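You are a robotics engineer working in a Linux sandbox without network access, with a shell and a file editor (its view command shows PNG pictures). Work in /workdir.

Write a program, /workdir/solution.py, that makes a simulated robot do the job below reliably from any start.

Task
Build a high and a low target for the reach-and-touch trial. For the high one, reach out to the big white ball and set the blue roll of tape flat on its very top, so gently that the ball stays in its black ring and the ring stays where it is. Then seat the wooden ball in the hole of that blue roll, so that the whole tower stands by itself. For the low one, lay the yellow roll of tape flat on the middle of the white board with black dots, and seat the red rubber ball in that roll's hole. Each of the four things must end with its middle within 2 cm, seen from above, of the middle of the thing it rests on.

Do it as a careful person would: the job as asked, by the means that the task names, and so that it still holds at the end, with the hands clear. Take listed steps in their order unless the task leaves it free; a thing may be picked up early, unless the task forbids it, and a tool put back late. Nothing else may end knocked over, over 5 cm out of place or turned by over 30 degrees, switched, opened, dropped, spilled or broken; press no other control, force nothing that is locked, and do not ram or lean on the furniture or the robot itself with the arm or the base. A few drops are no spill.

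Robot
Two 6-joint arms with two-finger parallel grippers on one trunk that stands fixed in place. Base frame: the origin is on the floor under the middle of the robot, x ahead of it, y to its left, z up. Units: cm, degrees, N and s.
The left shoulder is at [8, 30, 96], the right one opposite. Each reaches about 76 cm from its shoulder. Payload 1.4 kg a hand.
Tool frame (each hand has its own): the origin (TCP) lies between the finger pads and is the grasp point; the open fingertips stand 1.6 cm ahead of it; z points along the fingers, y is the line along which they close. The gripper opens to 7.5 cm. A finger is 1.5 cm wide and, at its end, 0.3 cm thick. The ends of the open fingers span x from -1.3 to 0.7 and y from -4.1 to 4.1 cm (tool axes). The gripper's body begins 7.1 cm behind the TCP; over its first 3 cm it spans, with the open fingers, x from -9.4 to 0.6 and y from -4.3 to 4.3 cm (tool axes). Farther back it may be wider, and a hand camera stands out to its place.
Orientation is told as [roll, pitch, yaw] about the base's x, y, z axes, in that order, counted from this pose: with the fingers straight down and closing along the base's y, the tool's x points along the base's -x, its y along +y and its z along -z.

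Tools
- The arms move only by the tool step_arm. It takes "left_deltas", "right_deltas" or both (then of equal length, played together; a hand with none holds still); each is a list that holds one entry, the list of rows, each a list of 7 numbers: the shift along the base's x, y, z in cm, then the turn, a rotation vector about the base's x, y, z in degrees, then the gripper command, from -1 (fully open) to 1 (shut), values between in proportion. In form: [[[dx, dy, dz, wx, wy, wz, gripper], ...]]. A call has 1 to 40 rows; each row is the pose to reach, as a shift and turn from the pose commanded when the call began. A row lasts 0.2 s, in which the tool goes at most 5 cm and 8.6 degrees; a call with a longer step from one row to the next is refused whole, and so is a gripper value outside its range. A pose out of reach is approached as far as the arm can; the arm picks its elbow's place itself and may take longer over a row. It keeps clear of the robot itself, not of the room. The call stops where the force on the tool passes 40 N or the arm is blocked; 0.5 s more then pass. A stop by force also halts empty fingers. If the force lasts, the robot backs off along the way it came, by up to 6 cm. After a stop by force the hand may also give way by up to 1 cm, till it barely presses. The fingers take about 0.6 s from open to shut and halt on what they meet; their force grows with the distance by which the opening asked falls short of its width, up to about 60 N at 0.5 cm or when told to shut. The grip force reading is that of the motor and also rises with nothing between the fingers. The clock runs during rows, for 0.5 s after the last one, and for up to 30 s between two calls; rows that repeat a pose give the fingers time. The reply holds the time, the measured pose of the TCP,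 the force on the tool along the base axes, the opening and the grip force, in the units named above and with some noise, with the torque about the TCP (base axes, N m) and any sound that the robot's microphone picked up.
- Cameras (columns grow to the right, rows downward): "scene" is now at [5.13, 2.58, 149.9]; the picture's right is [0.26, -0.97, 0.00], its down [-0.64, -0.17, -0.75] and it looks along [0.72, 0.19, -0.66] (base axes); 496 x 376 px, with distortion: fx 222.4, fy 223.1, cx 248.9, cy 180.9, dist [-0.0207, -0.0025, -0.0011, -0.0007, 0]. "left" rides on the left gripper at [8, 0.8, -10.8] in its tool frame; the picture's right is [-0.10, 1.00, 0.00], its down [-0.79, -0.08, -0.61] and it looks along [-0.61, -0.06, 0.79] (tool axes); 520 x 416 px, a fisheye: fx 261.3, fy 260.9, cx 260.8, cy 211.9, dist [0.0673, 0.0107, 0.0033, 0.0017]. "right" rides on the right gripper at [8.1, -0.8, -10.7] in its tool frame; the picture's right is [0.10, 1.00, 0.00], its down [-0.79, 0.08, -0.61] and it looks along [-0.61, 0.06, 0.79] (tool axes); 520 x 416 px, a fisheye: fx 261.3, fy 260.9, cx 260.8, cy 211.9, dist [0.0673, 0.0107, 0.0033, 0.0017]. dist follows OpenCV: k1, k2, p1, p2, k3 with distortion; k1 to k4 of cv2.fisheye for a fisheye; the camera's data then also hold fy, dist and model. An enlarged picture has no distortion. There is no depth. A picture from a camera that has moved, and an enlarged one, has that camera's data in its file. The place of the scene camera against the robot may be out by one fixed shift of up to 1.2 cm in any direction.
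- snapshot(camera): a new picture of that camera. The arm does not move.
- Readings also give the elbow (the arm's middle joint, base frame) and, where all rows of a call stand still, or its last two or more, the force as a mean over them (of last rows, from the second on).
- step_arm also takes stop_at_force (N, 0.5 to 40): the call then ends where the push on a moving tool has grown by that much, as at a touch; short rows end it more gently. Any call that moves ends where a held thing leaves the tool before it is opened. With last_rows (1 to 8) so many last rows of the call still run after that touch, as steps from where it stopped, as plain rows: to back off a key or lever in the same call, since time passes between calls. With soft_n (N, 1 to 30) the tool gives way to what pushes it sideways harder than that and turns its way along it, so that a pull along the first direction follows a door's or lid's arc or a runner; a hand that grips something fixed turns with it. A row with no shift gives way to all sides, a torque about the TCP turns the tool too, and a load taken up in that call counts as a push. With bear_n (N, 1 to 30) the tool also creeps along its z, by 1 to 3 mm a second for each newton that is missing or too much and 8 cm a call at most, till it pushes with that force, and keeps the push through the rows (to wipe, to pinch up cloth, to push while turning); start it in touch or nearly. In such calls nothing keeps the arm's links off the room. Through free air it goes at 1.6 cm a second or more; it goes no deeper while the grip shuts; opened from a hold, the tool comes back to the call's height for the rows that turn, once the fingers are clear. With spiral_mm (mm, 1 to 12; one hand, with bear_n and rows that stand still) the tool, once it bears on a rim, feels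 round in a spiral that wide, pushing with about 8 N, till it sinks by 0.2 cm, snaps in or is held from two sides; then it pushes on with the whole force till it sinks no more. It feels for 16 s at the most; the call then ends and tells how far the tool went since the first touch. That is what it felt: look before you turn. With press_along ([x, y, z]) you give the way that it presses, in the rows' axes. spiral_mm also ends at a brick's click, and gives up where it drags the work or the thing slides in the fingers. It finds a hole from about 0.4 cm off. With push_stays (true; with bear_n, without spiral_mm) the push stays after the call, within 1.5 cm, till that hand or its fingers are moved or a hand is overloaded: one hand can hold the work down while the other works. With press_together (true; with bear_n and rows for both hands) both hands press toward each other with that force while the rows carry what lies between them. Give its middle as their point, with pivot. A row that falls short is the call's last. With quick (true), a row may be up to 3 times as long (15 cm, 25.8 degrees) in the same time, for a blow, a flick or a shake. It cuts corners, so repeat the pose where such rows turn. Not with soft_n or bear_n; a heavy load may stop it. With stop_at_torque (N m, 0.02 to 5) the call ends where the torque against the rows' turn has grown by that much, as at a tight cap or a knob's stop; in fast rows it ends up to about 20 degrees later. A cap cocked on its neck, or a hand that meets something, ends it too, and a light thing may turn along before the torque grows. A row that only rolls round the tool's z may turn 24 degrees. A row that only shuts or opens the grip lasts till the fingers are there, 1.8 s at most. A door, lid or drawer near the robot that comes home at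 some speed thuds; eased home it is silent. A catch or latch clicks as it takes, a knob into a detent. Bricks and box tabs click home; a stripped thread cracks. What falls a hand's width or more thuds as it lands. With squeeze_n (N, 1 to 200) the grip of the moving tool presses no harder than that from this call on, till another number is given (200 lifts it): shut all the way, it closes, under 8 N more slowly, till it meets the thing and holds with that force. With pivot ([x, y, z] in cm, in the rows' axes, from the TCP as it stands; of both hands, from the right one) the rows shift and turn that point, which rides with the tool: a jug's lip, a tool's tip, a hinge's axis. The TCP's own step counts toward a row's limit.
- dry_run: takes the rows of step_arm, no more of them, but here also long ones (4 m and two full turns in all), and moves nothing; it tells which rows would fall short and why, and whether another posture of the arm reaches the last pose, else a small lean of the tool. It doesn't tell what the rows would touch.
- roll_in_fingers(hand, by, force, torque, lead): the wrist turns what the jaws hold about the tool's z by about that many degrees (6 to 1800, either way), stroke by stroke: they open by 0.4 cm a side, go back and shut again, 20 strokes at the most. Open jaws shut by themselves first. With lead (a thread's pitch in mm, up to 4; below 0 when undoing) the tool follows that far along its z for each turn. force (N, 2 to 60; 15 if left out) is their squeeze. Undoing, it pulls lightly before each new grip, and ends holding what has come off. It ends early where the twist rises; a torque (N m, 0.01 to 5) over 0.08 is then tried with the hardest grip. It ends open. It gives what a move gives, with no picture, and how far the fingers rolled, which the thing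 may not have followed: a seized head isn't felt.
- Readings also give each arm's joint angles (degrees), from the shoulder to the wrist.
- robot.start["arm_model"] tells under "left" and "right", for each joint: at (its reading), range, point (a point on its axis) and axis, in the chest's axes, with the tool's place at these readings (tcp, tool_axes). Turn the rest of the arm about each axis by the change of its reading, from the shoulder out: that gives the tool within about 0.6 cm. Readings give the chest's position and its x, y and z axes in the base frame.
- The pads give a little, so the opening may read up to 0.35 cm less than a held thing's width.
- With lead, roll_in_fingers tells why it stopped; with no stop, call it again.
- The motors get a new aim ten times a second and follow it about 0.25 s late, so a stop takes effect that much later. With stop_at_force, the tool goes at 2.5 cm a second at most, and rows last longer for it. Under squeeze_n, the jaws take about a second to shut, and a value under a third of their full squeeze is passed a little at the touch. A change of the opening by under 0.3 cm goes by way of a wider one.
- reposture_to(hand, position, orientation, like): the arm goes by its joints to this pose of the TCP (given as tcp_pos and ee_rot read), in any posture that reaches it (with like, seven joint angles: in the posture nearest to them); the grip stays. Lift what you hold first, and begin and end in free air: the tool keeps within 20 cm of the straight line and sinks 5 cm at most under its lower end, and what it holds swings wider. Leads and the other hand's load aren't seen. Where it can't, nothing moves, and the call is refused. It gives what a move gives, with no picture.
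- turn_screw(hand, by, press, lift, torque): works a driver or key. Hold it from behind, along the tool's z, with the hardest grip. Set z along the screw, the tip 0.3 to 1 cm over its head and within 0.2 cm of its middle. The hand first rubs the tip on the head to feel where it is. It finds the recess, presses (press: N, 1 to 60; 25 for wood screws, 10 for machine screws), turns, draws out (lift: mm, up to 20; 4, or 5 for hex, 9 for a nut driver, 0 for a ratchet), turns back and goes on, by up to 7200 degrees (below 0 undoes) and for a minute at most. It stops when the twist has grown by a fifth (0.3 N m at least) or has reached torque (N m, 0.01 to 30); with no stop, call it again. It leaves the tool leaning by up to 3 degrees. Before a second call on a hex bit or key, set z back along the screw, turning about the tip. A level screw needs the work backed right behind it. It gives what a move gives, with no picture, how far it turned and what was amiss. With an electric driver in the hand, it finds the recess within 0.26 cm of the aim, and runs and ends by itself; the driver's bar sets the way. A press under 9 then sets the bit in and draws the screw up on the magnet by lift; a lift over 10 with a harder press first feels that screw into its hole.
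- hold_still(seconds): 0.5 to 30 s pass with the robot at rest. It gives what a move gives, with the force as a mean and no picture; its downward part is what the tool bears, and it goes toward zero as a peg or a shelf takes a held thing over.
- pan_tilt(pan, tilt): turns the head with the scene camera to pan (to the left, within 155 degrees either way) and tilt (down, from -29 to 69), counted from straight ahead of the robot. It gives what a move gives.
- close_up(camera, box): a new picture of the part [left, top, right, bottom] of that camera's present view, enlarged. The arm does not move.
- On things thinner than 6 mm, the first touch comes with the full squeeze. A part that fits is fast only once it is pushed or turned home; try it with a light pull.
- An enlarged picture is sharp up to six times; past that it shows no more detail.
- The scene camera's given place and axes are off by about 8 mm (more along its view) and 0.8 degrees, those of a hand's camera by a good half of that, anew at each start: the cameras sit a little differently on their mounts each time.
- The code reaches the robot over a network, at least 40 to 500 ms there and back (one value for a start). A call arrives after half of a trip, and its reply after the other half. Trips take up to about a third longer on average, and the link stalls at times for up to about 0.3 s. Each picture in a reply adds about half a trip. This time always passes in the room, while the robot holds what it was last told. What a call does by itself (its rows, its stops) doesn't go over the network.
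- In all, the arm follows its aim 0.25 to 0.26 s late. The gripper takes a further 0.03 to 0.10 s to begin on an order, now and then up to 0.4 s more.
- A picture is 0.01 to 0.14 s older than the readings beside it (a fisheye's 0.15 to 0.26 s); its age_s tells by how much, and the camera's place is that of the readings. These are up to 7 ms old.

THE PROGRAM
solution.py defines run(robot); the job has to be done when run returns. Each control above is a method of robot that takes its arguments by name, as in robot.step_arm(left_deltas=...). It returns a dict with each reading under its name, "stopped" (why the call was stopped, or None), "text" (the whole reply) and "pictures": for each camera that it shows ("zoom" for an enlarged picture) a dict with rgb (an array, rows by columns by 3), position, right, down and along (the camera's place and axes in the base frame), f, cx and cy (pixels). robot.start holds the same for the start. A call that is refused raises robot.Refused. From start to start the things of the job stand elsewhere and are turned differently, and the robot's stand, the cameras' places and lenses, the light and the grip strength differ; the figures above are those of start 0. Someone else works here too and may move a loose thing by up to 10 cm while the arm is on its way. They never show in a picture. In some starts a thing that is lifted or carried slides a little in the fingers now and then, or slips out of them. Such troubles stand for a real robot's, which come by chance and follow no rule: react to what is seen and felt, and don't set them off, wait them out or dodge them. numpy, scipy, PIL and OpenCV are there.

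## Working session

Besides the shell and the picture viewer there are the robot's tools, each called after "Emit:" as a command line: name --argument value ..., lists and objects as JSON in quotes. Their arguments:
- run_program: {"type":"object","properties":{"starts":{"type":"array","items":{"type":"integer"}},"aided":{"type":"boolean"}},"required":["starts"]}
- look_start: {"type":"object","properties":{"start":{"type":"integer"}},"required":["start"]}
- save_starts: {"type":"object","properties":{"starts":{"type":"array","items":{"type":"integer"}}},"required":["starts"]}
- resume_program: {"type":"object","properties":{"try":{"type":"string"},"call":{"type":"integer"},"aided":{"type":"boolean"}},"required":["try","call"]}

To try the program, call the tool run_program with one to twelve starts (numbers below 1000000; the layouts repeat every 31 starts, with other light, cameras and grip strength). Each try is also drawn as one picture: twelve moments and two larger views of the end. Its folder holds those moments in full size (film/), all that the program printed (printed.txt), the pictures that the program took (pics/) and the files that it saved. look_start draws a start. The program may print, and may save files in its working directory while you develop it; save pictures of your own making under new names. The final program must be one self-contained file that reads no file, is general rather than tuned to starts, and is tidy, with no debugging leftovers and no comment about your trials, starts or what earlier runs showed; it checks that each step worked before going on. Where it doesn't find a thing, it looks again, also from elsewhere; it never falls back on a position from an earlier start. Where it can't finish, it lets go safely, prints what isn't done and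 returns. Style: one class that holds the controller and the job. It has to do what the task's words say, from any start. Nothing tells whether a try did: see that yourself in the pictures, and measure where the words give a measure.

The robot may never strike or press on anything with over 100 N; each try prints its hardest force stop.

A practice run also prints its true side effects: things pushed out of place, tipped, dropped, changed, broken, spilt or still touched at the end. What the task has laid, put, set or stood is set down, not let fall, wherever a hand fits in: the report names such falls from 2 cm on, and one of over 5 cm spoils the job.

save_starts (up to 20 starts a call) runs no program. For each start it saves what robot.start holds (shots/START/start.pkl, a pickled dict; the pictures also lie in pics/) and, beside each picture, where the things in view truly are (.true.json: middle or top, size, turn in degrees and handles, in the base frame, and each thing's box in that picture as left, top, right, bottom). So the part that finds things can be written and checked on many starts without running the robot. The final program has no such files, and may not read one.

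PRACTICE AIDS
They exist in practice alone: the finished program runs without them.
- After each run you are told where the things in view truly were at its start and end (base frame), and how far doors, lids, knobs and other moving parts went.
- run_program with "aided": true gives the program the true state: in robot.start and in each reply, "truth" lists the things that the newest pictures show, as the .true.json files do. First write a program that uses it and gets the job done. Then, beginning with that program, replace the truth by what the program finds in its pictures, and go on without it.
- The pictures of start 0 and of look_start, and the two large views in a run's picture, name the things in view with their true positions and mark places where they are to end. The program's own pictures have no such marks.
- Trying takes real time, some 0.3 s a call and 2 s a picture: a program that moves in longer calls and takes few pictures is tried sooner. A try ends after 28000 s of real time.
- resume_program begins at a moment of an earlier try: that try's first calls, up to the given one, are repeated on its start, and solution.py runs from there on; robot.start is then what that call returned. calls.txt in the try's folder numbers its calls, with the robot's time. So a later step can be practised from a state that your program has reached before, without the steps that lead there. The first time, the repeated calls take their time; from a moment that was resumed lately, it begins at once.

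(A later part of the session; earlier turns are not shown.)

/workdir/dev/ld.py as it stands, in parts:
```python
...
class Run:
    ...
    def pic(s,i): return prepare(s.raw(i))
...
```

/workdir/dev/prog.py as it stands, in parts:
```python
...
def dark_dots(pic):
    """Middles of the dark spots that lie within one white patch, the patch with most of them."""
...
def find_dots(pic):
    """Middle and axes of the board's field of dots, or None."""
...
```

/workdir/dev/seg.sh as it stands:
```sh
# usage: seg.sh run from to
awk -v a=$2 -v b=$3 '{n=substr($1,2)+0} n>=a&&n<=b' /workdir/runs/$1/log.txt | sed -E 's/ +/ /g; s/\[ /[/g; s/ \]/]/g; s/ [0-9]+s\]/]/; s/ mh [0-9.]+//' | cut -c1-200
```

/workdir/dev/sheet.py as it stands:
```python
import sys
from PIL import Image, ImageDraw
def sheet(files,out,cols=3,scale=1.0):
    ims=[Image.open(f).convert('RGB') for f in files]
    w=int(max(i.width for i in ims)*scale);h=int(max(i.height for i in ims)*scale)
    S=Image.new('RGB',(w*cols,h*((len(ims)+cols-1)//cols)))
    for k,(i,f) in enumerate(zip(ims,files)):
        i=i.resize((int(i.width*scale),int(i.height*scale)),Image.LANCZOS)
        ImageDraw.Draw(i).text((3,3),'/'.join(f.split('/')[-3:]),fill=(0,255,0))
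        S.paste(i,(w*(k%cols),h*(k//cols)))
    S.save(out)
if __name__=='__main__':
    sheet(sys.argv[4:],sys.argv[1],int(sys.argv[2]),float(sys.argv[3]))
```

Emit:
run_program --starts '[107,108,109,110,111,112,113,114]' --aided true

```text
start 107: the program ran to its end; ended at 242 s after 134 calls; force stops 0; side effects: none; picture: runs/011_start107/film.png
truly, at the start (base frame, cm): insulating tape middle [50.8, -10.8, 85.9], turned -20.0 degrees; white ball middle [71.0, -17.0, 90.2], turned -90.0 degrees; wooden ball middle [45.0, -2.0, 87.5], turned -90.0 degrees; insulating tape middle [51.1, 23.9, 85.9], turned 119.0 degrees; dot calibration board middle [54.0, 8.0, 85.3], turned -90.0 degrees; red ball middle [42.0, 25.0, 88.0], turned -90.0 degrees; speed dial middle [62.8, 27.0, 91.0], turned to -50.0 degrees (shut -50.0, open 50.0); turntable switch middle [62.2, 42.0, 90.5], turned to -25.0 degrees (shut -25.0, open 25.0); rubber ball ring middle [71.0, -17.0, 85.7], turned -90.0 degrees; touch probe middle [46.0, 58.9, 86.0], turned -90.0 degrees; touch meter switch middle [63.3, 12.8, 91.0], turned to 25.0 degrees (shut -25.0, open 25.0); zero button middle [62.9, 3.5, 90.9], slid to -0.0 (shut 0.0, open 0.4)
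truly, at the end (base frame, cm): insulating tape middle [70.8, -16.9, 95.9], turned -28.0 degrees; white ball middle [71.0, -17.0, 90.2], turned -90.0 degrees; wooden ball middle [70.8, -16.8, 98.6], turned -106.0 degrees; insulating tape middle [54.0, 8.0, 86.5], turned 118.0 degrees; dot calibration board middle [54.0, 8.0, 85.3], turned -90.0 degrees; red ball middle [54.0, 8.0, 89.9], turned -106.0 degrees; touch probe middle [46.0, 58.9, 86.0], turned -90.0 degrees; speed dial middle [62.8, 27.0, 91.0], turned to -50.0 degrees (shut -50.0, open 50.0); reset button middle [73.0, 53.5, 89.9], slid to -0.0 (shut 0.0, open 0.4); touch meter switch middle [63.3, 12.8, 91.0], turned to 25.0 degrees (shut -25.0, open 25.0)
truly, parts that move: speed dial turns from -50 (shut) to 50 (open) degrees: -50 at the start, -50 to -50 on the way, -50 at the end; turntable switch turns from -25 (shut) to 25 (open) degrees: -25 at the start, -25 to -25 on the way, -25 at the end; touch meter switch turns from -25 (shut) to 25 (open) degrees: 25 at the start, 25 to 25 on the way, 25 at the end; zero button slides from 0 (shut) to 4 (open) mm: -0 at the start, -0 to -0 on the way, -0 at the end; reset button slides from 0 (shut) to 4 (open) mm: -0 at the start, -0 to -0 on the way, -0 at the end; roll timer switch turns from -25 (shut) to 25 (open) degrees: -25 at the start, -25 to -25 on the way, -25 at the end; touch meter cup slides from -1 (shut) to 6 (open) mm: 0 at the start, 0 to 0 on the way, 0 at the end; turntable platter turns from 0 (shut) to 360 (open) degrees: 0 at the start, 0 to 0 on the way, 0 at the end

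start 108: the program ran to its end; ended at 379 s after 245 calls; force stops 0; side effects: none; picture: runs/011_start108/film.png
truly, at the start (base frame, cm): insulating tape middle [55.3, -15.0, 85.9], turned -146.0 degrees; white ball middle [66.0, -17.0, 90.2], turned -90.0 degrees; wooden ball middle [40.0, -2.0, 87.5], turned -90.0 degrees; insulating tape middle [51.3, 25.3, 85.9], turned 72.0 degrees; dot calibration board middle [49.0, 8.0, 85.3], turned -90.0 degrees; red ball middle [37.0, 25.0, 88.0], turned -90.0 degrees; speed dial middle [57.8, 27.0, 91.0], turned to -50.0 degrees (shut -50.0, open 50.0); turntable switch middle [57.2, 42.0, 90.5], turned to -25.0 degrees (shut -25.0, open 25.0); rubber ball ring middle [66.0, -17.0, 85.7], turned -90.0 degrees; touch meter switch middle [58.3, 12.8, 91.0], turned to 25.0 degrees (shut -25.0, open 25.0); touch probe middle [41.0, 58.9, 86.0], turned -90.0 degrees; zero button middle [57.9, 3.5, 90.9], slid to -0.0 (shut 0.0, open 0.4); turntable platter middle [72.5, 33.2, 90.6], turned to 0.0 degrees (shut 0.0, open 360.0); reset button middle [68.0, 53.5, 89.9], slid to -0.0 (shut 0.0, open 0.4)
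truly, at the end (base frame, cm): insulating tape middle [66.2, -16.9, 95.9], turned -168.0 degrees; white ball middle [66.0, -17.0, 90.2], turned -90.0 degrees; wooden ball middle [66.3, -16.8, 98.6], turned -117.0 degrees; insulating tape middle [49.0, 8.2, 86.5], turned 34.0 degrees; dot calibration board middle [49.0, 8.0, 85.3], turned -90.0 degrees; red ball middle [49.0, 8.2, 89.9], turned -105.0 degrees; turntable switch middle [57.2, 42.0, 90.5], turned to -25.0 degrees (shut -25.0, open 25.0); touch probe middle [41.0, 58.9, 86.0], turned -90.0 degrees; speed dial middle [57.8, 27.0, 91.0], turned to -50.0 degrees (shut -50.0, open 50.0); reset button middle [68.0, 53.5, 89.9], slid to -0.0 (shut 0.0, open 0.4); roll timer switch middle [67.3, 60.5, 90.0], turned to -25.0 degrees (shut -25.0, open 25.0); touch meter switch middle [58.3, 12.8, 91.0], turned to 25.0 degrees (shut -25.0, open 25.0); turntable platter middle [72.5, 33.2, 90.6], turned to 0.0 degrees (shut 0.0, open 360.0); rubber ball ring middle [66.0, -17.0, 85.7], turned -90.0 degrees
truly, parts that move: speed dial turns from -50 (shut) to 50 (open) degrees: -50 at the start, -50 to -50 on the way, -50 at the end; turntable switch turns from -25 (shut) to 25 (open) degrees: -25 at the start, -25 to -25 on the way, -25 at the end; touch meter switch turns from -25 (shut) to 25 (open) degrees: 25 at the start, 25 to 25 on the way, 25 at the end; zero button slides from 0 (shut) to 4 (open) mm: -0 at the start, -0 to -0 on the way, -0 at the end; turntable platter turns from 0 (shut) to 360 (open) degrees: 0 at the start, 0 to 0 on the way, 0 at the end; reset button slides from 0 (shut) to 4 (open) mm: -0 at the start, -0 to -0 on the way, -0 at the end; roll timer switch turns from -25 (shut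) to 25 (open) degrees: -25 at the start, -25 to -25 on the way, -25 at the end; touch meter cup slides from -1 (shut) to 6 (open) mm: 0 at the start, 0 to 0 on the way, 0 at the end
Trouble: the board is not where it was.
Trouble: the board is not where it was.
Trouble: the board is not where it was.

start 109: the program ran to its end; ended at 297 s after 140 calls; force stops 0; side effects: none; picture: runs/011_start109/film.png
truly, at the start (base frame, cm): insulating tape middle [44.8, -15.3, 85.9], turned 64.0 degrees; white ball middle [66.0, -22.0, 90.2], turned -90.0 degrees; wooden ball middle [40.0, -7.0, 87.5], turned -90.0 degrees; insulating tape middle [50.1, 20.0, 85.9], turned 44.0 degrees; dot calibration board middle [49.0, 3.0, 85.3], turned -90.0 degrees; red ball middle [37.0, 20.0, 88.0], turned -90.0 degrees; speed dial middle [57.8, 22.0, 91.0], turned to -50.0 degrees (shut -50.0, open 50.0); rubber ball ring middle [66.0, -22.0, 85.7], turned -90.0 degrees; touch probe middle [41.0, 53.9, 86.0], turned -90.0 degrees; touch meter switch middle [58.3, 7.8, 91.0], turned to 25.0 degrees (shut -25.0, open 25.0); turntable platter middle [72.5, 28.2, 90.6], turned to 0.0 degrees (shut 0.0, open 360.0); reset button middle [68.0, 48.5, 89.9], slid to -0.0 (shut 0.0, open 0.4); zero button middle [57.9, -1.5, 90.9], slid to -0.0 (shut 0.0, open 0.4); roll timer switch middle [67.3, 55.5, 90.0], turned to -25.0 degrees (shut -25.0, open 25.0); touch meter cup middle [71.0, 3.0, 92.0], slid to 0.0 (shut -0.1, open 0.6)
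truly, at the end (base frame, cm): insulating tape middle [65.8, -22.1, 95.9], turned 50.0 degrees; white ball middle [66.0, -22.0, 90.2], turned -90.0 degrees; wooden ball middle [65.7, -22.1, 98.6], turned -112.0 degrees; insulating tape middle [49.1, 3.4, 86.5], turned -1.0 degrees; dot calibration board middle [49.3, 3.4, 85.3], turned -90.0 degrees; red ball middle [49.1, 3.4, 89.9], turned -105.0 degrees; touch probe middle [41.0, 53.9, 86.0], turned -90.0 degrees; turntable switch middle [57.2, 37.0, 90.5], turned to -25.0 degrees (shut -25.0, open 25.0); speed dial middle [57.8, 22.0, 91.0], turned to -50.0 degrees (shut -50.0, open 50.0); reset button middle [68.0, 48.5, 89.9], slid to -0.0 (shut 0.0, open 0.4); roll timer switch middle [67.3, 55.5, 90.0], turned to -25.0 degrees (shut -25.0, open 25.0); rubber ball ring middle [66.0, -22.0, 85.7], turned -90.0 degrees; turntable platter middle [72.5, 28.2, 90.6], turned to 0.0 degrees (shut 0.0, open 360.0); blue ball middle [60.2, 77.5, 88.2], turned -90.0 degrees
truly, parts that move: speed dial turns from -50 (shut) to 50 (open) degrees: -50 at the start, -50 to -50 on the way, -50 at the end; touch meter switch turns from -25 (shut) to 25 (open) degrees: 25 at the start, 25 to 25 on the way, 25 at the end; turntable platter turns from 0 (shut) to 360 (open) degrees: 0 at the start, 0 to 0 on the way, 0 at the end; reset button slides from 0 (shut) to 4 (open) mm: -0 at the start, -0 to -0 on the way, -0 at the end; zero button slides from 0 (shut) to 4 (open) mm: -0 at the start, -0 to -0 on the way, -0 at the end; roll timer switch turns from -25 (shut) to 25 (open) degrees: -25 at the start, -25 to -25 on the way, -25 at the end; touch meter cup slides from -1 (shut) to 6 (open) mm: 0 at the start, 0 to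 0 on the way, 0 at the end; turntable switch turns from -25 (shut) to 25 (open) degrees: -25 at the start, -25 to -25 on the way, -25 at the end

start 110: the program ran to its end; ended at 286 s after 144 calls; force stops 0; side effects: none; picture: runs/011_start110/film.png
truly, at the start (base frame, cm): insulating tape middle [51.4, -10.6, 85.9], turned -21.0 degrees; white ball middle [71.0, -17.0, 90.2], turned -90.0 degrees; wooden ball middle [45.0, -2.0, 87.5], turned -90.0 degrees; insulating tape middle [56.0, 22.5, 85.9], turned 158.0 degrees; dot calibration board middle [54.0, 8.0, 85.3], turned -90.0 degrees; red ball middle [42.0, 25.0, 88.0], turned -90.0 degrees; speed dial middle [62.8, 27.0, 91.0], turned to -50.0 degrees (shut -50.0, open 50.0); rubber ball ring middle [71.0, -17.0, 85.7], turned -90.0 degrees; touch probe middle [46.0, 58.9, 86.0], turned -90.0 degrees; touch meter switch middle [63.3, 12.8, 91.0], turned to 25.0 degrees (shut -25.0, open 25.0); zero button middle [62.9, 3.5, 90.9], slid to -0.0 (shut 0.0, open 0.4)
truly, at the end (base frame, cm): insulating tape middle [71.4, -16.8, 95.9], turned -29.0 degrees; white ball middle [71.0, -17.0, 90.2], turned -90.0 degrees; wooden ball middle [71.7, -16.7, 98.6], turned -111.0 degrees; insulating tape middle [54.1, 8.1, 86.5], turned 121.0 degrees; dot calibration board middle [54.2, 8.3, 85.3], turned -90.0 degrees; red ball middle [54.1, 8.1, 89.9], turned -105.0 degrees; touch probe middle [46.0, 58.9, 86.0], turned -90.0 degrees; speed dial middle [62.8, 27.0, 91.0], turned to -50.0 degrees (shut -50.0, open 50.0); reset button middle [73.0, 53.5, 89.9], slid to -0.0 (shut 0.0, open 0.4); touch meter switch middle [63.3, 12.8, 91.0], turned to 25.0 degrees (shut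 -25.0, open 25.0)
truly, parts that move: speed dial turns from -50 (shut) to 50 (open) degrees: -50 at the start, -50 to -50 on the way, -50 at the end; touch meter switch turns from -25 (shut) to 25 (open) degrees: 25 at the start, 25 to 25 on the way, 25 at the end; zero button slides from 0 (shut) to 4 (open) mm: -0 at the start, -0 to -0 on the way, -0 at the end; reset button slides from 0 (shut) to 4 (open) mm: -0 at the start, -0 to -0 on the way, -0 at the end; roll timer switch turns from -25 (shut) to 25 (open) degrees: -25 at the start, -25 to -25 on the way, -25 at the end; turntable switch turns from -25 (shut) to 25 (open) degrees: -25 at the start, -25 to -25 on the way, -25 at the end; touch meter cup slides from -1 (shut) to 6 (open) mm: 0 at the start, 0 to 0 on the way, 0 at the end; turntable platter turns from 0 (shut) to 360 (open) degrees: 0 at the start, 0 to 0 on the way, 0 at the end

start 111: the program ran to its end; ended at 245 s after 141 calls; force stops 0; side effects: none; picture: runs/011_start111/film.png
truly, at the start (base frame, cm): insulating tape middle [60.3, -25.4, 85.9], turned -134.0 degrees; white ball middle [71.0, -27.0, 90.2], turned -90.0 degrees; wooden ball middle [45.0, -12.0, 87.5], turned -90.0 degrees; insulating tape middle [50.4, 14.1, 85.9], turned 106.0 degrees; dot calibration board middle [54.0, -2.0, 85.3], turned -90.0 degrees; red ball middle [42.0, 15.0, 88.0], turned -90.0 degrees; turntable switch middle [62.2, 32.0, 90.5], turned to -25.0 degrees (shut -25.0, open 25.0); touch probe middle [46.0, 48.9, 86.0], turned -90.0 degrees; speed dial middle [62.8, 17.0, 91.0], turned to -50.0 degrees (shut -50.0, open 50.0); rubber ball ring middle [71.0, -27.0, 85.7], turned -90.0 degrees; zero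 button middle [62.9, -6.5, 90.9], slid to -0.0 (shut 0.0, open 0.4); reset button middle [73.0, 43.5, 89.9], slid to -0.0 (shut 0.0, open 0.4); touch meter switch middle [63.3, 2.8, 91.0], turned to 25.0 degrees (shut -25.0, open 25.0); roll timer switch middle [72.3, 50.5, 90.0], turned to -25.0 degrees (shut -25.0, open 25.0); turntable platter middle [77.5, 23.2, 90.6], turned to 0.0 degrees (shut 0.0, open 360.0)
truly, at the end (base frame, cm): insulating tape middle [70.9, -26.9, 95.9], turned -170.0 degrees; white ball middle [71.0, -27.0, 90.2], turned -90.0 degrees; wooden ball middle [70.9, -26.8, 98.6], turned -110.0 degrees; insulating tape middle [53.9, -2.0, 86.5], turned 92.0 degrees; dot calibration board middle [54.0, -2.0, 85.3], turned -90.0 degrees; red ball middle [53.9, -2.0, 89.9], turned -113.0 degrees; touch probe middle [46.0, 48.9, 86.0], turned -90.0 degrees; roll timer switch middle [72.3, 50.5, 90.0], turned to -25.0 degrees (shut -25.0, open 25.0); reset button middle [73.0, 43.5, 89.9], slid to -0.0 (shut 0.0, open 0.4); speed dial middle [62.8, 17.0, 91.0], turned to -50.0 degrees (shut -50.0, open 50.0); rubber ball ring middle [71.0, -27.0, 85.7], turned -90.0 degrees; blue ball middle [65.2, 72.5, 88.2], turned -90.0 degrees
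truly, parts that move: turntable switch turns from -25 (shut) to 25 (open) degrees: -25 at the start, -25 to -25 on the way, -25 at the end; speed dial turns from -50 (shut) to 50 (open) degrees: -50 at the start, -50 to -50 on the way, -50 at the end; zero button slides from 0 (shut) to 4 (open) mm: -0 at the start, -0 to -0 on the way, -0 at the end; reset button slides from 0 (shut) to 4 (open) mm: -0 at the start, -0 to -0 on the way, -0 at the end; touch meter switch turns from -25 (shut) to 25 (open) degrees: 25 at the start, 25 to 25 on the way, 25 at the end; roll timer switch turns from -25 (shut) to 25 (open) degrees: -25 at the start, -25 to -25 on the way, -25 at the end; turntable platter turns from 0 (shut) to 360 (open) degrees: 0 at the start, 0 to 0 on the way, 0 at the end; touch meter cup slides from -1 (shut) to 6 (open) mm: 0 at the start, 0 to 0 on the way, 0 at the end

start 112: the program ran to its end; ended at 255 s after 139 calls; force stops 0; side effects: none; picture: runs/011_start112/film.png
truly, at the start (base frame, cm): insulating tape middle [55.0, -15.6, 85.9], turned 98.0 degrees; white ball middle [71.0, -22.0, 90.2], turned -90.0 degrees; wooden ball middle [45.0, -7.0, 87.5], turned -90.0 degrees; insulating tape middle [56.3, 18.0, 85.9], turned 169.0 degrees; dot calibration board middle [54.0, 3.0, 85.3], turned -90.0 degrees; red ball middle [42.0, 20.0, 88.0], turned -90.0 degrees; turntable switch middle [62.2, 37.0, 90.5], turned to -25.0 degrees (shut -25.0, open 25.0); speed dial middle [62.8, 22.0, 91.0], turned to -50.0 degrees (shut -50.0, open 50.0); touch probe middle [46.0, 53.9, 86.0], turned -90.0 degrees; touch meter switch middle [63.3, 7.8, 91.0], turned to 25.0 degrees (shut -25.0, open 25.0);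 rubber ball ring middle [71.0, -22.0, 85.7], turned -90.0 degrees; zero button middle [62.9, -1.5, 90.9], slid to -0.0 (shut 0.0, open 0.4); turntable platter middle [77.5, 28.2, 90.6], turned to 0.0 degrees (shut 0.0, open 360.0); reset button middle [73.0, 48.5, 89.9], slid to -0.0 (shut 0.0, open 0.4); roll timer switch middle [72.3, 55.5, 90.0], turned to -25.0 degrees (shut -25.0, open 25.0)
truly, at the end (base frame, cm): insulating tape middle [70.9, -22.0, 95.9], turned 68.0 degrees; white ball middle [71.0, -22.0, 90.2], turned -90.0 degrees; wooden ball middle [70.9, -21.9, 98.6], turned -108.0 degrees; insulating tape middle [54.2, 2.7, 86.5], turned 117.0 degrees; dot calibration board middle [54.0, 3.0, 85.3], turned -90.0 degrees; red ball middle [54.2, 2.7, 89.9], turned -105.0 degrees; touch probe middle [46.0, 53.9, 86.0], turned -90.0 degrees; turntable switch middle [62.2, 37.0, 90.5], turned to -25.0 degrees (shut -25.0, open 25.0); speed dial middle [62.8, 22.0, 91.0], turned to -50.0 degrees (shut -50.0, open 50.0); reset button middle [73.0, 48.5, 89.9], slid to -0.0 (shut 0.0, open 0.4); roll timer switch middle [72.3, 55.5, 90.0], turned to -25.0 degrees (shut -25.0, open 25.0)
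truly, parts that move: turntable switch turns from -25 (shut) to 25 (open) degrees: -25 at the start, -25 to -25 on the way, -25 at the end; speed dial turns from -50 (shut) to 50 (open) degrees: -50 at the start, -50 to -50 on the way, -50 at the end; touch meter switch turns from -25 (shut) to 25 (open) degrees: 25 at the start, 25 to 25 on the way, 25 at the end; zero button slides from 0 (shut) to 4 (open) mm: -0 at the start, -0 to -0 on the way, -0 at the end; turntable platter turns from 0 (shut) to 360 (open) degrees: 0 at the start, 0 to 0 on the way, 0 at the end; reset button slides from 0 (shut) to 4 (open) mm: -0 at the start, -0 to -0 on the way, -0 at the end; roll timer switch turns from -25 (shut) to 25 (open) degrees: -25 at the start, -25 to -25 on the way, -25 at the end; touch meter cup slides from -1 (shut) to 6 (open) mm: 0 at the start, 0 to 0 on the way, 0 at the end

start 113: the program ran to its end; ended at 243 s after 130 calls; force stops 0; side effects: none; picture: runs/011_start113/film.png
truly, at the start (base frame, cm): insulating tape middle [55.2, -17.3, 85.9], turned 146.0 degrees; white ball middle [71.0, -22.0, 90.2], turned -90.0 degrees; wooden ball middle [45.0, -7.0, 87.5], turned -90.0 degrees; insulating tape middle [51.5, 16.4, 85.9], turned 6.0 degrees; dot calibration board middle [54.0, 3.0, 85.3], turned -90.0 degrees; red ball middle [42.0, 20.0, 88.0], turned -90.0 degrees; speed dial middle [62.8, 22.0, 91.0], turned to -50.0 degrees (shut -50.0, open 50.0); touch probe middle [46.0, 53.9, 86.0], turned -90.0 degrees; rubber ball ring middle [71.0, -22.0, 85.7], turned -90.0 degrees; touch meter switch middle [63.3, 7.8, 91.0], turned to 25.0 degrees (shut -25.0, open 25.0); zero button middle [62.9, -1.5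, 90.9], slid to -0.0 (shut 0.0, open 0.4); turntable platter middle [77.5, 28.2, 90.6], turned to 0.0 degrees (shut 0.0, open 360.0); reset button middle [73.0, 48.5, 89.9], slid to -0.0 (shut 0.0, open 0.4); roll timer switch middle [72.3, 55.5, 90.0], turned to -25.0 degrees (shut -25.0, open 25.0)
truly, at the end (base frame, cm): insulating tape middle [71.2, -22.0, 95.9], turned 123.0 degrees; white ball middle [71.0, -22.0, 90.2], turned -90.0 degrees; wooden ball middle [71.4, -22.0, 98.6], turned -110.0 degrees; insulating tape middle [54.1, 3.0, 86.5], turned -35.0 degrees; dot calibration board middle [54.0, 3.0, 85.3], turned -90.0 degrees; red ball middle [54.1, 3.0, 89.9], turned -106.0 degrees; touch probe middle [46.0, 53.9, 86.0], turned -90.0 degrees; speed dial middle [62.8, 22.0, 91.0], turned to -50.0 degrees (shut -50.0, open 50.0); reset button middle [73.0, 48.5, 89.9], slid to -0.0 (shut 0.0, open 0.4)
truly, parts that move: speed dial turns from -50 (shut) to 50 (open) degrees: -50 at the start, -50 to -50 on the way, -50 at the end; touch meter switch turns from -25 (shut) to 25 (open) degrees: 25 at the start, 25 to 25 on the way, 25 at the end; zero button slides from 0 (shut) to 4 (open) mm: -0 at the start, -0 to -0 on the way, -0 at the end; turntable platter turns from 0 (shut) to 360 (open) degrees: 0 at the start, 0 to 0 on the way, 0 at the end; reset button slides from 0 (shut) to 4 (open) mm: -0 at the start, -0 to -0 on the way, -0 at the end; roll timer switch turns from -25 (shut) to 25 (open) degrees: -25 at the start, -25 to -25 on the way, -25 at the end; turntable switch turns from -25 (shut) to 25 (open) degrees: -25 at the start, -25 to -25 on the way, -25 at the end; touch meter cup slides from -1 (shut) to 6 (open) mm: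 0 at the start, 0 to 0 on the way, 0 at the end

start 114: the program ran to its end; ended at 249 s after 135 calls; force stops 0; side effects: none; picture: runs/011_start114/film.png
truly, at the start (base frame, cm): insulating tape middle [49.2, -16.1, 85.9], turned 106.0 degrees; white ball middle [71.0, -22.0, 90.2], turned -90.0 degrees; wooden ball middle [45.0, -7.0, 87.5], turned -90.0 degrees; insulating tape middle [50.7, 20.3, 85.9], turned 1.0 degrees; dot calibration board middle [54.0, 3.0, 85.3], turned -90.0 degrees; red ball middle [42.0, 20.0, 88.0], turned -90.0 degrees; turntable switch middle [62.2, 37.0, 90.5], turned to -25.0 degrees (shut -25.0, open 25.0); speed dial middle [62.8, 22.0, 91.0], turned to -50.0 degrees (shut -50.0, open 50.0); touch probe middle [46.0, 53.9, 86.0], turned -90.0 degrees; rubber ball ring middle [71.0, -22.0, 85.7], turned -90.0 degrees; touch meter switch middle [63.3, 7.8, 91.0], turned to 25.0 degrees (shut -25.0, open 25.0); zero button middle [62.9, -1.5, 90.9], slid to -0.0 (shut 0.0, open 0.4); turntable platter middle [77.5, 28.2, 90.6], turned to 0.0 degrees (shut 0.0, open 360.0); reset button middle [73.0, 48.5, 89.9], slid to -0.0 (shut 0.0, open 0.4); roll timer switch middle [72.3, 55.5, 90.0], turned to -25.0 degrees (shut -25.0, open 25.0)
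truly, at the end (base frame, cm): insulating tape middle [70.9, -22.0, 95.9], turned 91.0 degrees; white ball middle [71.0, -22.0, 90.2], turned -90.0 degrees; wooden ball middle [70.9, -22.0, 98.6], turned -116.0 degrees; insulating tape middle [54.0, 2.8, 86.5], turned -14.0 degrees; dot calibration board middle [54.1, 2.7, 85.3], turned -90.0 degrees; red ball middle [54.0, 2.8, 89.9], turned -105.0 degrees; touch probe middle [46.0, 53.9, 86.0], turned -90.0 degrees; turntable switch middle [62.2, 37.0, 90.5], turned to -25.0 degrees (shut -25.0, open 25.0); speed dial middle [62.8, 22.0, 91.0], turned to -50.0 degrees (shut -50.0, open 50.0); reset button middle [73.0, 48.5, 89.9], slid to -0.0 (shut 0.0, open 0.4); roll timer switch middle [72.3, 55.5, 90.0], turned to -25.0 degrees (shut -25.0, open 25.0); rubber ball ring middle [71.0, -22.0, 85.7], turned -90.0 degrees
truly, parts that move: turntable switch turns from -25 (shut) to 25 (open) degrees: -25 at the start, -25 to -25 on the way, -25 at the end; speed dial turns from -50 (shut) to 50 (open) degrees: -50 at the start, -50 to -50 on the way, -50 at the end; touch meter switch turns from -25 (shut) to 25 (open) degrees: 25 at the start, 25 to 25 on the way, 25 at the end; zero button slides from 0 (shut) to 4 (open) mm: -0 at the start, -0 to -0 on the way, -0 at the end; turntable platter turns from 0 (shut) to 360 (open) degrees: 0 at the start, 0 to 0 on the way, 0 at the end; reset button slides from 0 (shut) to 4 (open) mm: -0 at the start, -0 to -0 on the way, -0 at the end; roll timer switch turns from -25 (shut) to 25 (open) degrees: -25 at the start, -25 to -25 on the way, -25 at the end; touch meter cup slides from -1 (shut) to 6 (open) mm: 0 at the start, 0 to 0 on the way, 0 at the end
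```

```bash
cd /workdir; cat > dev/ev.py <<'E'
"""events of aided runs: things moved while not near a hand, slides, release drops"""
import sys,pickle,re,numpy as np
np.set_printoptions(precision=1,suppress=True,linewidth=200)
for d in sys.argv[1:]:
    out=[];held=None;last=None;pend=[];load=None
    for l in open(d+'/log.txt'):
        l=re.sub(r' +',' ',l.strip());n=l.split(' ')[0][1:]
        m=re.search(r'TRUE (.*?) \[(.*?)\] moved \[(.*?)\]',l)
        if m: pend.append((n,m[1],np.array(m[2].split(),float),np.array(m[3].split(),float)));continue
        if 'ROUTE' in l: name=re.search(r'ROUTE (\w+ \w+)',l)[1];out.append('| '+name[:2]+(' spot' if 'spot [' in l else ''))
        g='GRIP' in l
        for pn,nm,c,mv in pend:
            if g and nm==name:
                if np.abs(mv).max()>.25: out.append(f'{"rel" if held else "grip"}@{pn}{mv}')
            elif nm!=held and (np.abs(mv).max()>.15 or nm=='white ball'): out.append(f'{nm.upper()}@{pn}{mv}')
        pend=[]
        if g: held=name if float(l.split('GRIP ')[1].split()[0])<7 else None;load=None
        m=re.search(r'load \[(.*?)\] tilt (\S+)',l)
        if m:
            v=np.array(m[1].split()+[m[2]],float)
            if load is not None and (np.abs(v-load)>[.25,.25,.25,3]).any(): out.append(f'SLIDE@{n}{v-load}')
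            load=v
        if 'TROUBLE' in l or 'REPLY' in l or 'HOMED False' in l or 'missing {' in l: out.append(l[:110])
    print(d[5:],re.sub(r'\[ +','[',re.sub(r' +',' ',' '.join(out))))
E
python3 dev/ev.py runs/010* runs/011*
```

```text
010_start1 | bl | wo | ye BOARD@102[-0.1 -0.3 0. ] | re
010_start10 | bl | wo BLUE ROLL@74[0.2 0. 0. ] | ye | re YELLOW ROLL@133[0.2 -0.1 0. ]
010_start11 | bl | wo WHITE BALL@72[0. 0. 0.1] WHITE BALL@74[0. 0. -0.1] | ye grip@91[0. 0.3 0.1] | re SLIDE@123[0.4 0. 0.4 0. ]
010_start12 | bl | wo | ye | re YELLOW ROLL@128[0.2 -0.1 0. ]
010_start13 | bl spot SLIDE@37[0.2 -0. 0.2 5.9] rel@44[0. 0. -0.6] | bl | wo | ye | re
010_start2 | bl spot | bl | wo | ye | re
011_start107 | bl | wo | ye | re
011_start108 | bl | wo BLUE ROLL@71[0.2 -0.1 0. ] | ye [99 156s] TROUBLE the board is not where it was | ye [134 209s] TROUBLE the board is not where it was | ye [167 260s] TROUBLE the board is not where it was | ye | re rel@236[-0.3 0. -0.1]
011_start109 | bl | wo | ye rel@101[0.2 0.3 -0.2] BOARD@101[0.3 0.4 0. ] | re
011_start110 | bl WHITE BALL@41[0.1 0. 0.1] WHITE BALL@43[-0.1 0. -0.1] | wo [65 135s] HOMED False [3.41 -0.81 -4.11] BLUE ROLL@74[0.3 0.1 0. ] WHITE BALL@74[0. 0. 0.1] WHITE BALL@76[0. 0. -0.1] | ye BOARD@105[0.2 0.3 0. ] | re
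011_start111 | bl | wo | ye | re
011_start112 | bl | wo | ye | re YELLOW ROLL@128[0.2 -0.1 0. ]
011_start113 | bl | wo | ye | re
011_start114 | bl | wo | ye BOARD@98[0.1 -0.3 0. ] | re
```

```bash
cd /workdir && sh dev/seg.sh 011_start110 36 43; echo ...; sh dev/seg.sh 011_start110 62 76; echo; sh dev/seg.sh 010_start13 31 44; echo; sh dev/seg.sh 010_start11 119 125
```

```text
[36] look right tcp [65.7 -16.12 102.75] skew [-1.8 7.54 2.94] shift [-0.33 0.8 -2.17] w 5.96 load [0.34 0.01 0.64] tilt 56.1 side 0.1 hit 0.94
[36] wh[-0.01 -0.17 0.05]0.60
[37] TRUE blue roll [70.2 -17.1 98.8] moved [3.4 -0.1 -2.3]
[37] reach [69.3 -16.18 100.41] err [0.04 -0.05 0.12] [0.29 -0.06 -0.4] calls 1
[38] look right tcp [69.18 -16.2 100.47] skew [-1.78 7.53 2.99] shift [-0.49 0.83 -2.23] w 5.96 load [0.35 0.01 0.64] tilt 56.3 side 0.0 hit 0.98
[38] wh[0.07 -0.01 0.02]0.63
[39] TRUE blue roll [70.5 -17.1 96.9] moved [0.3 0. -1.9]
[39] reach [69.73 -16.12 98.64] err [-0.14 -0.02 -0.08] [-0.36 0.64 0.14] calls 1
[40] look right tcp [69.56 -16.13 98.59] skew [-1.76 7.55 2.98] shift [-0.52 0.84 -2.2] w 5.96 load [0.35 0.01 0.63] tilt 56.0 side 0.1 hit 0.97
[40] wh[0.04 -0.01 -0.03]0.59
[41] TRUE blue roll [71.3 -16.9 96.] moved [0.8 0.2 -0.9]
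[41] TRUE white ball [71.1 -17. 90.3] moved [0.1 0. 0.1]
[41] reach [69.96 -16.08 97.6] err [0.25 0.05 0.09] [0.1 -0.88 0.26] calls 1
[42] look right tcp [70.19 -16.02 97.65] skew [-1.75 7.5 2.99] shift [-0.54 0.85 -2.23] w 5.96 load [0.35 0.01 0.6] tilt 55.7 side 0.1 hit 0.94
[42] wh[0.01 -0.01 0.04]0.52
[42] HOMED True [-0.2 -0.07 -0.03]
[43] TRUE blue roll [71.2 -16.9 95.9] moved [-0.1 0. -0.1]
[43] TRUE white ball [71. -17. 90.2] moved [-0.1 0. -0.1]
[43] GRIP 7.51 0.1 [70.17 -16.04 97.47]
...
[62] TRUE wooden ball [41.7 -4.2 92.8] moved [-3.2 -2.3 5.3]
[63] look right tcp [40.35 -3.33 93.9] skew [-0.91 6.78 2.13] shift [-0.84 -0.85 -0.92] w 4.88 load [-0.32 0.02 0.36] tilt -180.0 side 0.0 hit 0.77
[63] re[0.1 0.22 -0.02]0.96 bl[1.33 -0.16 -0.08]0.72
[63] HOME wooden ball -> blue roll yaw 15 tilt 60 [70.04 -15.81 99.58] q [12.98 45.88 45.12 8.44 1.08 2.98] room 9.9
[64] TRUE wooden ball [68.1 -16.1 102.8] moved [26.4 -11.9 10.]
[65] look right tcp [66.2 -16.94 105.14] skew [-0.91 6.78 2.13] shift [-0.84 -0.85 -0.92] w 4.88 STRAY {'blue roll'} load [-0.31 0.01 0.34] tilt -180.0 side 0.0 hit 0.89
[65] bl[-0.38 -1.98 1.46]1.00
[65] HOMED False [3.41 -0.81 -4.11]
[65] HOME wooden ball -> blue roll yaw 15 tilt 60 [69.61 -17.75 101.03] q [11.01 43.37 46.17 9.93 2.89 3.76] room 11.3
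[66] TRUE wooden ball [67.6 -18.1 104.1] moved [-0.5 -2. 1.3]
[67] look right tcp [65.73 -18.87 106.54] skew [-0.92 6.77 2.15] shift [-0.84 -0.83 -0.99] w 4.88 load [-0.3 0.01 0.34] tilt -180.0 side 0.0 hit 0.89
[67] bl[-0. -0.01 0.02]1.00
[68] TRUE wooden ball [70.8 -17.3 101.3] moved [3.2 0.8 -2.8]
[68] reach [69.07 -17.86 103.85] err [-0.07 -0.01 -0.18] [0.36 0.19 0.26] calls 1
[69] look right tcp [69.01 -18.09 103.74] skew [-1.03 6.82 2.1] shift [-0.83 -1.05 -0.92] w 4.88 load [-0.31 0.01 0.34] tilt -180.0 side 0.0 hit 0.83
[69] bl[0. 0.1 -0.03]1.00
[70] TRUE wooden ball [71.1 -17.1 99.5] moved [0.3 0.2 -1.8]
[70] reach [69.42 -17.69 102.01] err [-0.06 -0.13 -0.12] [0.13 0.38 -0.09] calls 1
[71] look right tcp [69.37 -17.83 102.03] skew [-1.03 6.93 2.09] shift [-0.82 -1.05 -0.78] w 4.88 load [-0.32 0.01 0.34] tilt -180.0 side 0.0 hit 0.74
[71] bl[0.01 0.01 -0.12]0.63
[72] TRUE wooden ball [71.4 -16.9 99.3] moved [0.3 0.2 -0.2]
[72] reach [69.68 -17.63 101.87] err [-0.09 -0.03 -0.] [0. 0.13 -0.15] calls 1
[73] look right tcp [69.6 -17.66 101.79] skew [-1.04 6.86 2.11] shift [-0.81 -1.05 -0.86] w 4.88 load [-0.33 0.01 0.36] tilt -180.0 side 0.0 hit 0.72
[73] bl[-0.02 0. 0.12]0.70
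[74] TRUE blue roll [71.5 -16.8 95.9] moved [0.3 0.1 0.]
[74] TRUE white ball [71. -17. 90.3] moved [0. 0. 0.1]
[74] TRUE wooden ball [71.7 -16.8 98.6] moved [0.3 0.1 -0.7]
[74] reach [69.63 -17.6 101.01] err [0.23 0.12 0.02] [-0.36 -0.63 -0.01] calls 1
[75] look right tcp [69.8 -17.54 101.02] skew [-1.07 6.77 2.14] shift [-0.87 -1.11 -0.87] w 4.88 load [-0.33 0.01 0.36] tilt -180.0 side 0.0 hit 0.72
[75] bl[0.08 0.07 0.01]0.83
[75] HOMED True [-0.02 -0. -0.]
[76] TRUE blue roll [71.4 -16.8 95.9] moved [-0.1 0. 0.]
[76] TRUE white ball [71. -17. 90.2] moved [0. 0. -0.1]
[76] TRUE wooden ball [71.7 -16.7 98.6] moved [0. 0.1 0.]
[76] GRIP 7.51 0.0 [69.87 -17.52 100.95]

[31] reach [63.27 -5.28 85.09] err [-0. 0.02 0.08] [-0.08 -0.01 0.12] calls 1
[32] look right tcp [63.25 -5.28 85.16] skew [-0.45 -4.5 -3.62] shift [1.64 0.8 -0.5] w 7.5 
[32] bl[0.02 0.01 0.]0.97
[32] HOMED True [0.04 0.01 -0.07]
[33] TRUE blue roll [61.5 -5.6 86.] moved [0. 0.1 0.1]
[33] GRIP 5.95 21.0 [63.26 -5.28 84.91]
[34] TRUE blue roll [58.2 -7.6 91.] moved [-3.3 -2. 5.]
[35] look right tcp [60.05 -7.66 89.99] skew [-0.36 -4.42 -3.76] shift [1.65 0.72 -0.51] w 5.95 load [0.15 0.03 0.86] tilt 45.0 side -0.7 hit 0.83
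[35] ye[-0.01 0.66 -0.09]0.92
[35] HOME blue roll -> None yaw 15 tilt 45 [55.52 -18.16 85.] q [12.42 29.11 90.54 6.05 1.46 -1.81] room 4.2
[36] TRUE blue roll [49.8 -19.3 91.9] moved [-8.4 -11.7 0.9]
[37] look right tcp [51.57 -19.14 90.64] skew [-0.36 -4.42 -3.76] shift [1.65 0.72 -0.51] w 5.95 load [0.34 0.02 1.03] tilt 50.9 side -0.8 hit 0.62
[37] 
[38] TRUE blue roll [53.6 -18.6 89.2] moved [3.8 0.7 -2.7]
[38] reach [55.54 -18.14 88.06] err [-0.12 -0.05 -0.04] [-0.03 0.17 -0.05] calls 1
[39] look right tcp [55.41 -18.19 88.02] skew [-0.36 -4.42 -3.76] shift [1.65 0.72 -0.51] w 5.95 load [0.35 0.01 1.01] tilt 51.1 side -0.5 hit 0.61
[39] 
[40] TRUE blue roll [53.9 -18.5 87.6] moved [0.3 0.1 -1.6]
[40] reach [55.55 -18.13 86.25] err [0.07 0.01 0.12] [-0.02 0.07 -0.05] calls 1
[41] look right tcp [55.62 -18.13 86.37] skew [-0.36 -4.42 -3.76] shift [1.65 0.72 -0.51] w 5.95 load [0.32 0.03 1.07] tilt 50.8 side -0.8 hit 0.59
[41] 
[42] TRUE blue roll [53.7 -18.6 86.5] moved [-0.2 -0.1 -1.1]
[42] reach [55.5 -18.17 85.28] err [-0.02 -0.02 -0.02] [-0.02 0.07 -0.05] calls 1
[43] look right tcp [55.47 -18.19 85.26] skew [-0.36 -4.42 -3.76] shift [1.65 0.72 -0.51] w 5.95 load [0.34 0.03 1.04] tilt 50.8 side -0.7 hit 0.55
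[43] 
[43] HOMED True [0.05 0.03 0.01]
[44] TRUE blue roll [53.7 -18.6 85.9] moved [0. 0. -0.6]
[44] GRIP 7.5 0.1 [55.45 -18.16 85.18]

[119] GRIP 5.92 18.2 [43.37 21.55 87.07]
[120] TRUE red ball [38. 21.1 93.3] moved [-4. 1.1 5.3]
[121] look left tcp [39.36 22.57 92.41] skew [-0.16 2.39 -4.08] shift [1.31 1.76 -1.47] w 5.92 load [-0.27 0. 0.15] tilt -180.0 side 0.0 hit 0.99
[121] 
[121] HOME red ball -> yellow roll yaw -30 tilt 30 [55.31 4.6 89.01] q [-29.72 45.12 48.36 40.38 -0.39 -4.31] room 4.8
[122] TRUE red ball [50.5 5.7 94.8] moved [12.5 -15.4 1.5]
[123] look left tcp [51.96 7.17 94.42] skew [-0.48 2.52 -4.37] shift [1.37 2.12 -1.65] w 5.88 load [0.09 0. 0.53] tilt -180.0 side 0.0 hit 0.92
[123] ye[0.11 -0.11 -0.09]0.64 bo[-0.04 -0.01 0.04]1.00
[124] TRUE red ball [54.1 3. 92.6] moved [3.6 -2.7 -2.2]
[124] reach [55.52 4.44 92.23] err [-0.05 -0.02 -0.01] [0.15 0.06 -0.08] calls 1
[125] look left tcp [55.57 4.53 92.17] skew [-0.33 2.45 -4.05] shift [1.48 2.23 -1.7] w 5.88 load [0.09 0.01 0.53] tilt -180.0 side 0.0 hit 0.89
[125] ye[-0.04 0.01 0.02]0.82 bo[-0. -0.04 0.01]1.00
```

```bash
cd /workdir/dev && cat > /tmp/a.py <<'E'
import sys; sys.path.insert(0,'/workdir/dev')
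from ld import *
import sheet
fs=[Run(r).file[i] for r,i in (('011_start108',97),('011_start108',99),('011_start110',63),('011_start110',42),('010_start13',35),('010_start13',37))]
sheet.sheet(fs,'/workdir/pics/a.png',3,1)
E
python3 /tmp/a.py
```

```text
(no output)
```

View /workdir/pics/a.png

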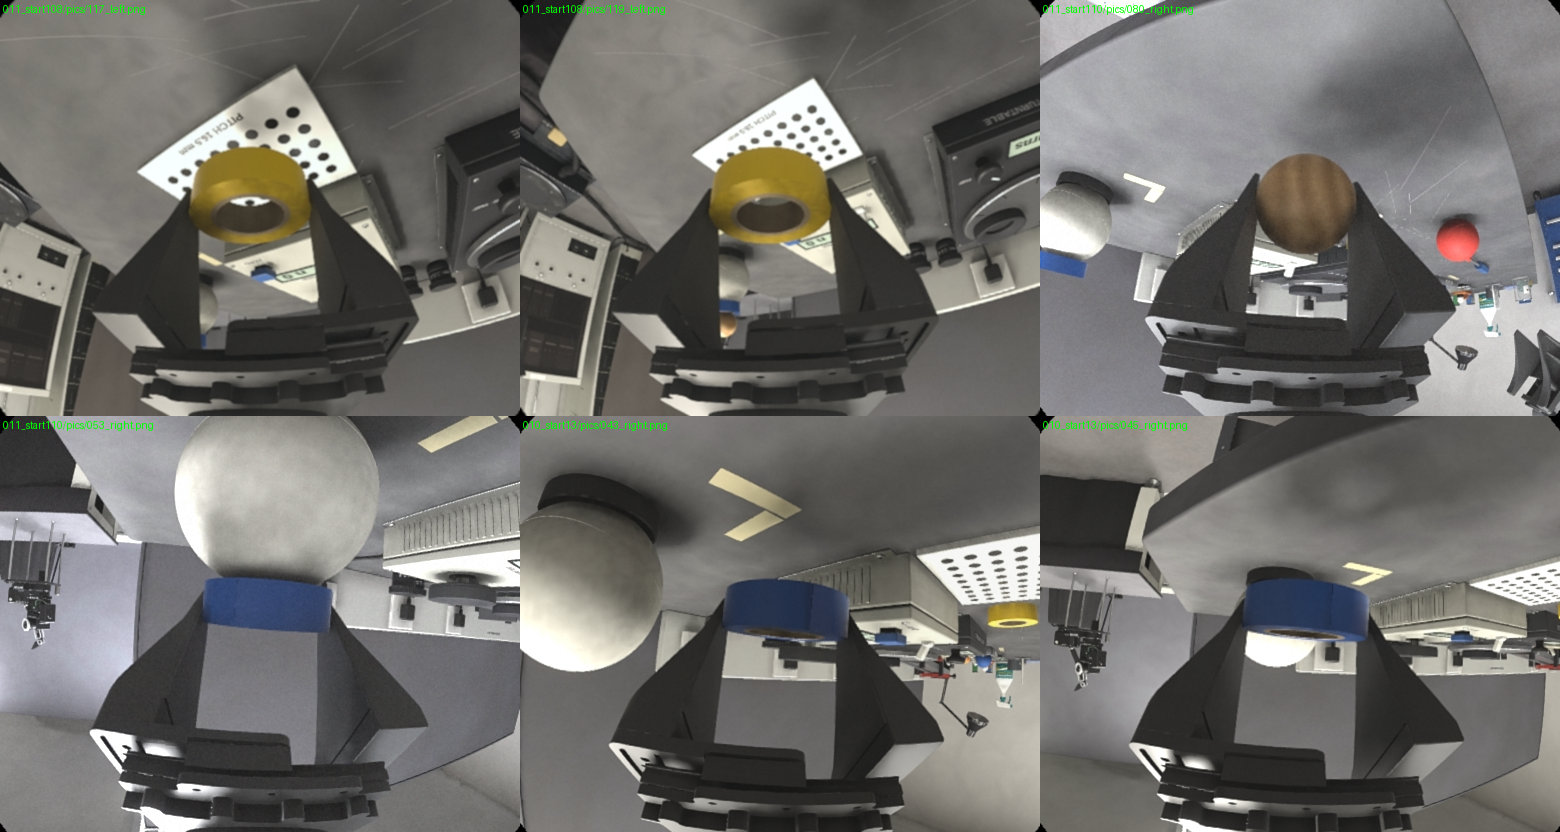

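```bash
cd /workdir/dev && cat > /tmp/a.py <<'E'
import sys; sys.path.insert(0,'/workdir/dev')
from ld import *
r=Run('011_start108');out=[]
for i in (97,99,132,134,165,167):
    p=r.pic(i);d=dark_dots(p);print(i,len(d),find_dots(p) is not None)
    im=cv2.resize(p['rgb'],None,fx=2,fy=2)
    for q in d: cv2.circle(im,(int(2*q[0]),int(2*q[1])),3,(255,0,0),-1)
    out.append(im[100:460,240:760])
Image.fromarray(np.vstack([np.hstack(out[:3]),np.hstack(out[3:])])).save('/workdir/pics/a.png')
E
python3 /tmp/a.py; sh seg.sh 011_start110 53 61 | grep -v "reach\|TRUE"
```

```text
97 9 False
99 15 False
132 9 False
134 15 False
165 10 False
167 16 False
[54] SURVEY level 86.06 missing set()
[54] wooden ball [44.05 -0.94 88.56] ax [0. 0.] hit 1.00 ('err', array([0.08, -0.06, 0.])) 
[54] red ball [40.86 26.01 89.06] ax [0. 0.] hit 1.00 ('err', array([-0.11, -0.11, 0.])) 
[54] blue roll [70.38 -15.71 96.91] ax [0.04 0.01] hit 0.99 ('err', array([0.21, 0.07, -0.05])) ('seat off', array([0.21, 0.06, 0.]))
[54] white ball [70.17 -15.77 91.26] ax [0. 0.] hit 0.64 ('err', array([0.2 , 0.11, 0.])) 
[54] yellow roll [54.9 23.62 87.01] ax [-0.01 -0.] hit 0.98 ('err', array([-0.07, 0. , 0.05])) 
[54] board [53.47 9.12 86.66] ax [0. -0.] hit 1.00 [-1. -0.01 0.] ('err', array([0., 0., 0.])) 
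[54] ROUTE wooden ball right yaw 38 tilt 30 spot None cpu 0.1
[54] HOME None -> wooden ball yaw 38 tilt 30 [43.86 -1.09 88.77] q [36.91 22.87 84.72 21.1 -1.18 3.57] room 6.5
[56] look right tcp [40.46 -5.22 95.65] skew [-0.99 6.62 2.31] shift [-0.81 -0.75 -0.91] w 7.51 
[56] wo[0.05 0.24 -0.23]1.00 re[0.12 0.3 -0.07]0.97 bl[0.36 -0.02 -0.05]0.87
[58] look right tcp [43.71 -1.16 91.42] skew [-0.97 6.69 2.18] shift [-0.74 -0.82 -0.93] w 7.51 
[58] wo[-0.03 -0.01 -0.]1.00 re[0.04 0.3 -0.01]1.00
[60] look right tcp [43.67 -0.86 88.67] skew [-0.96 6.71 2.22] shift [-0.74 -0.83 -0.9] w 7.51 
[60] wo[0.01 -0. -0.02]1.00 re[0.01 0.19 -0.03]0.72
[60] HOMED True [0.22 -0. -0.15]
[61] GRIP 4.88 19.0 [43.65 -0.9 88.44]
```

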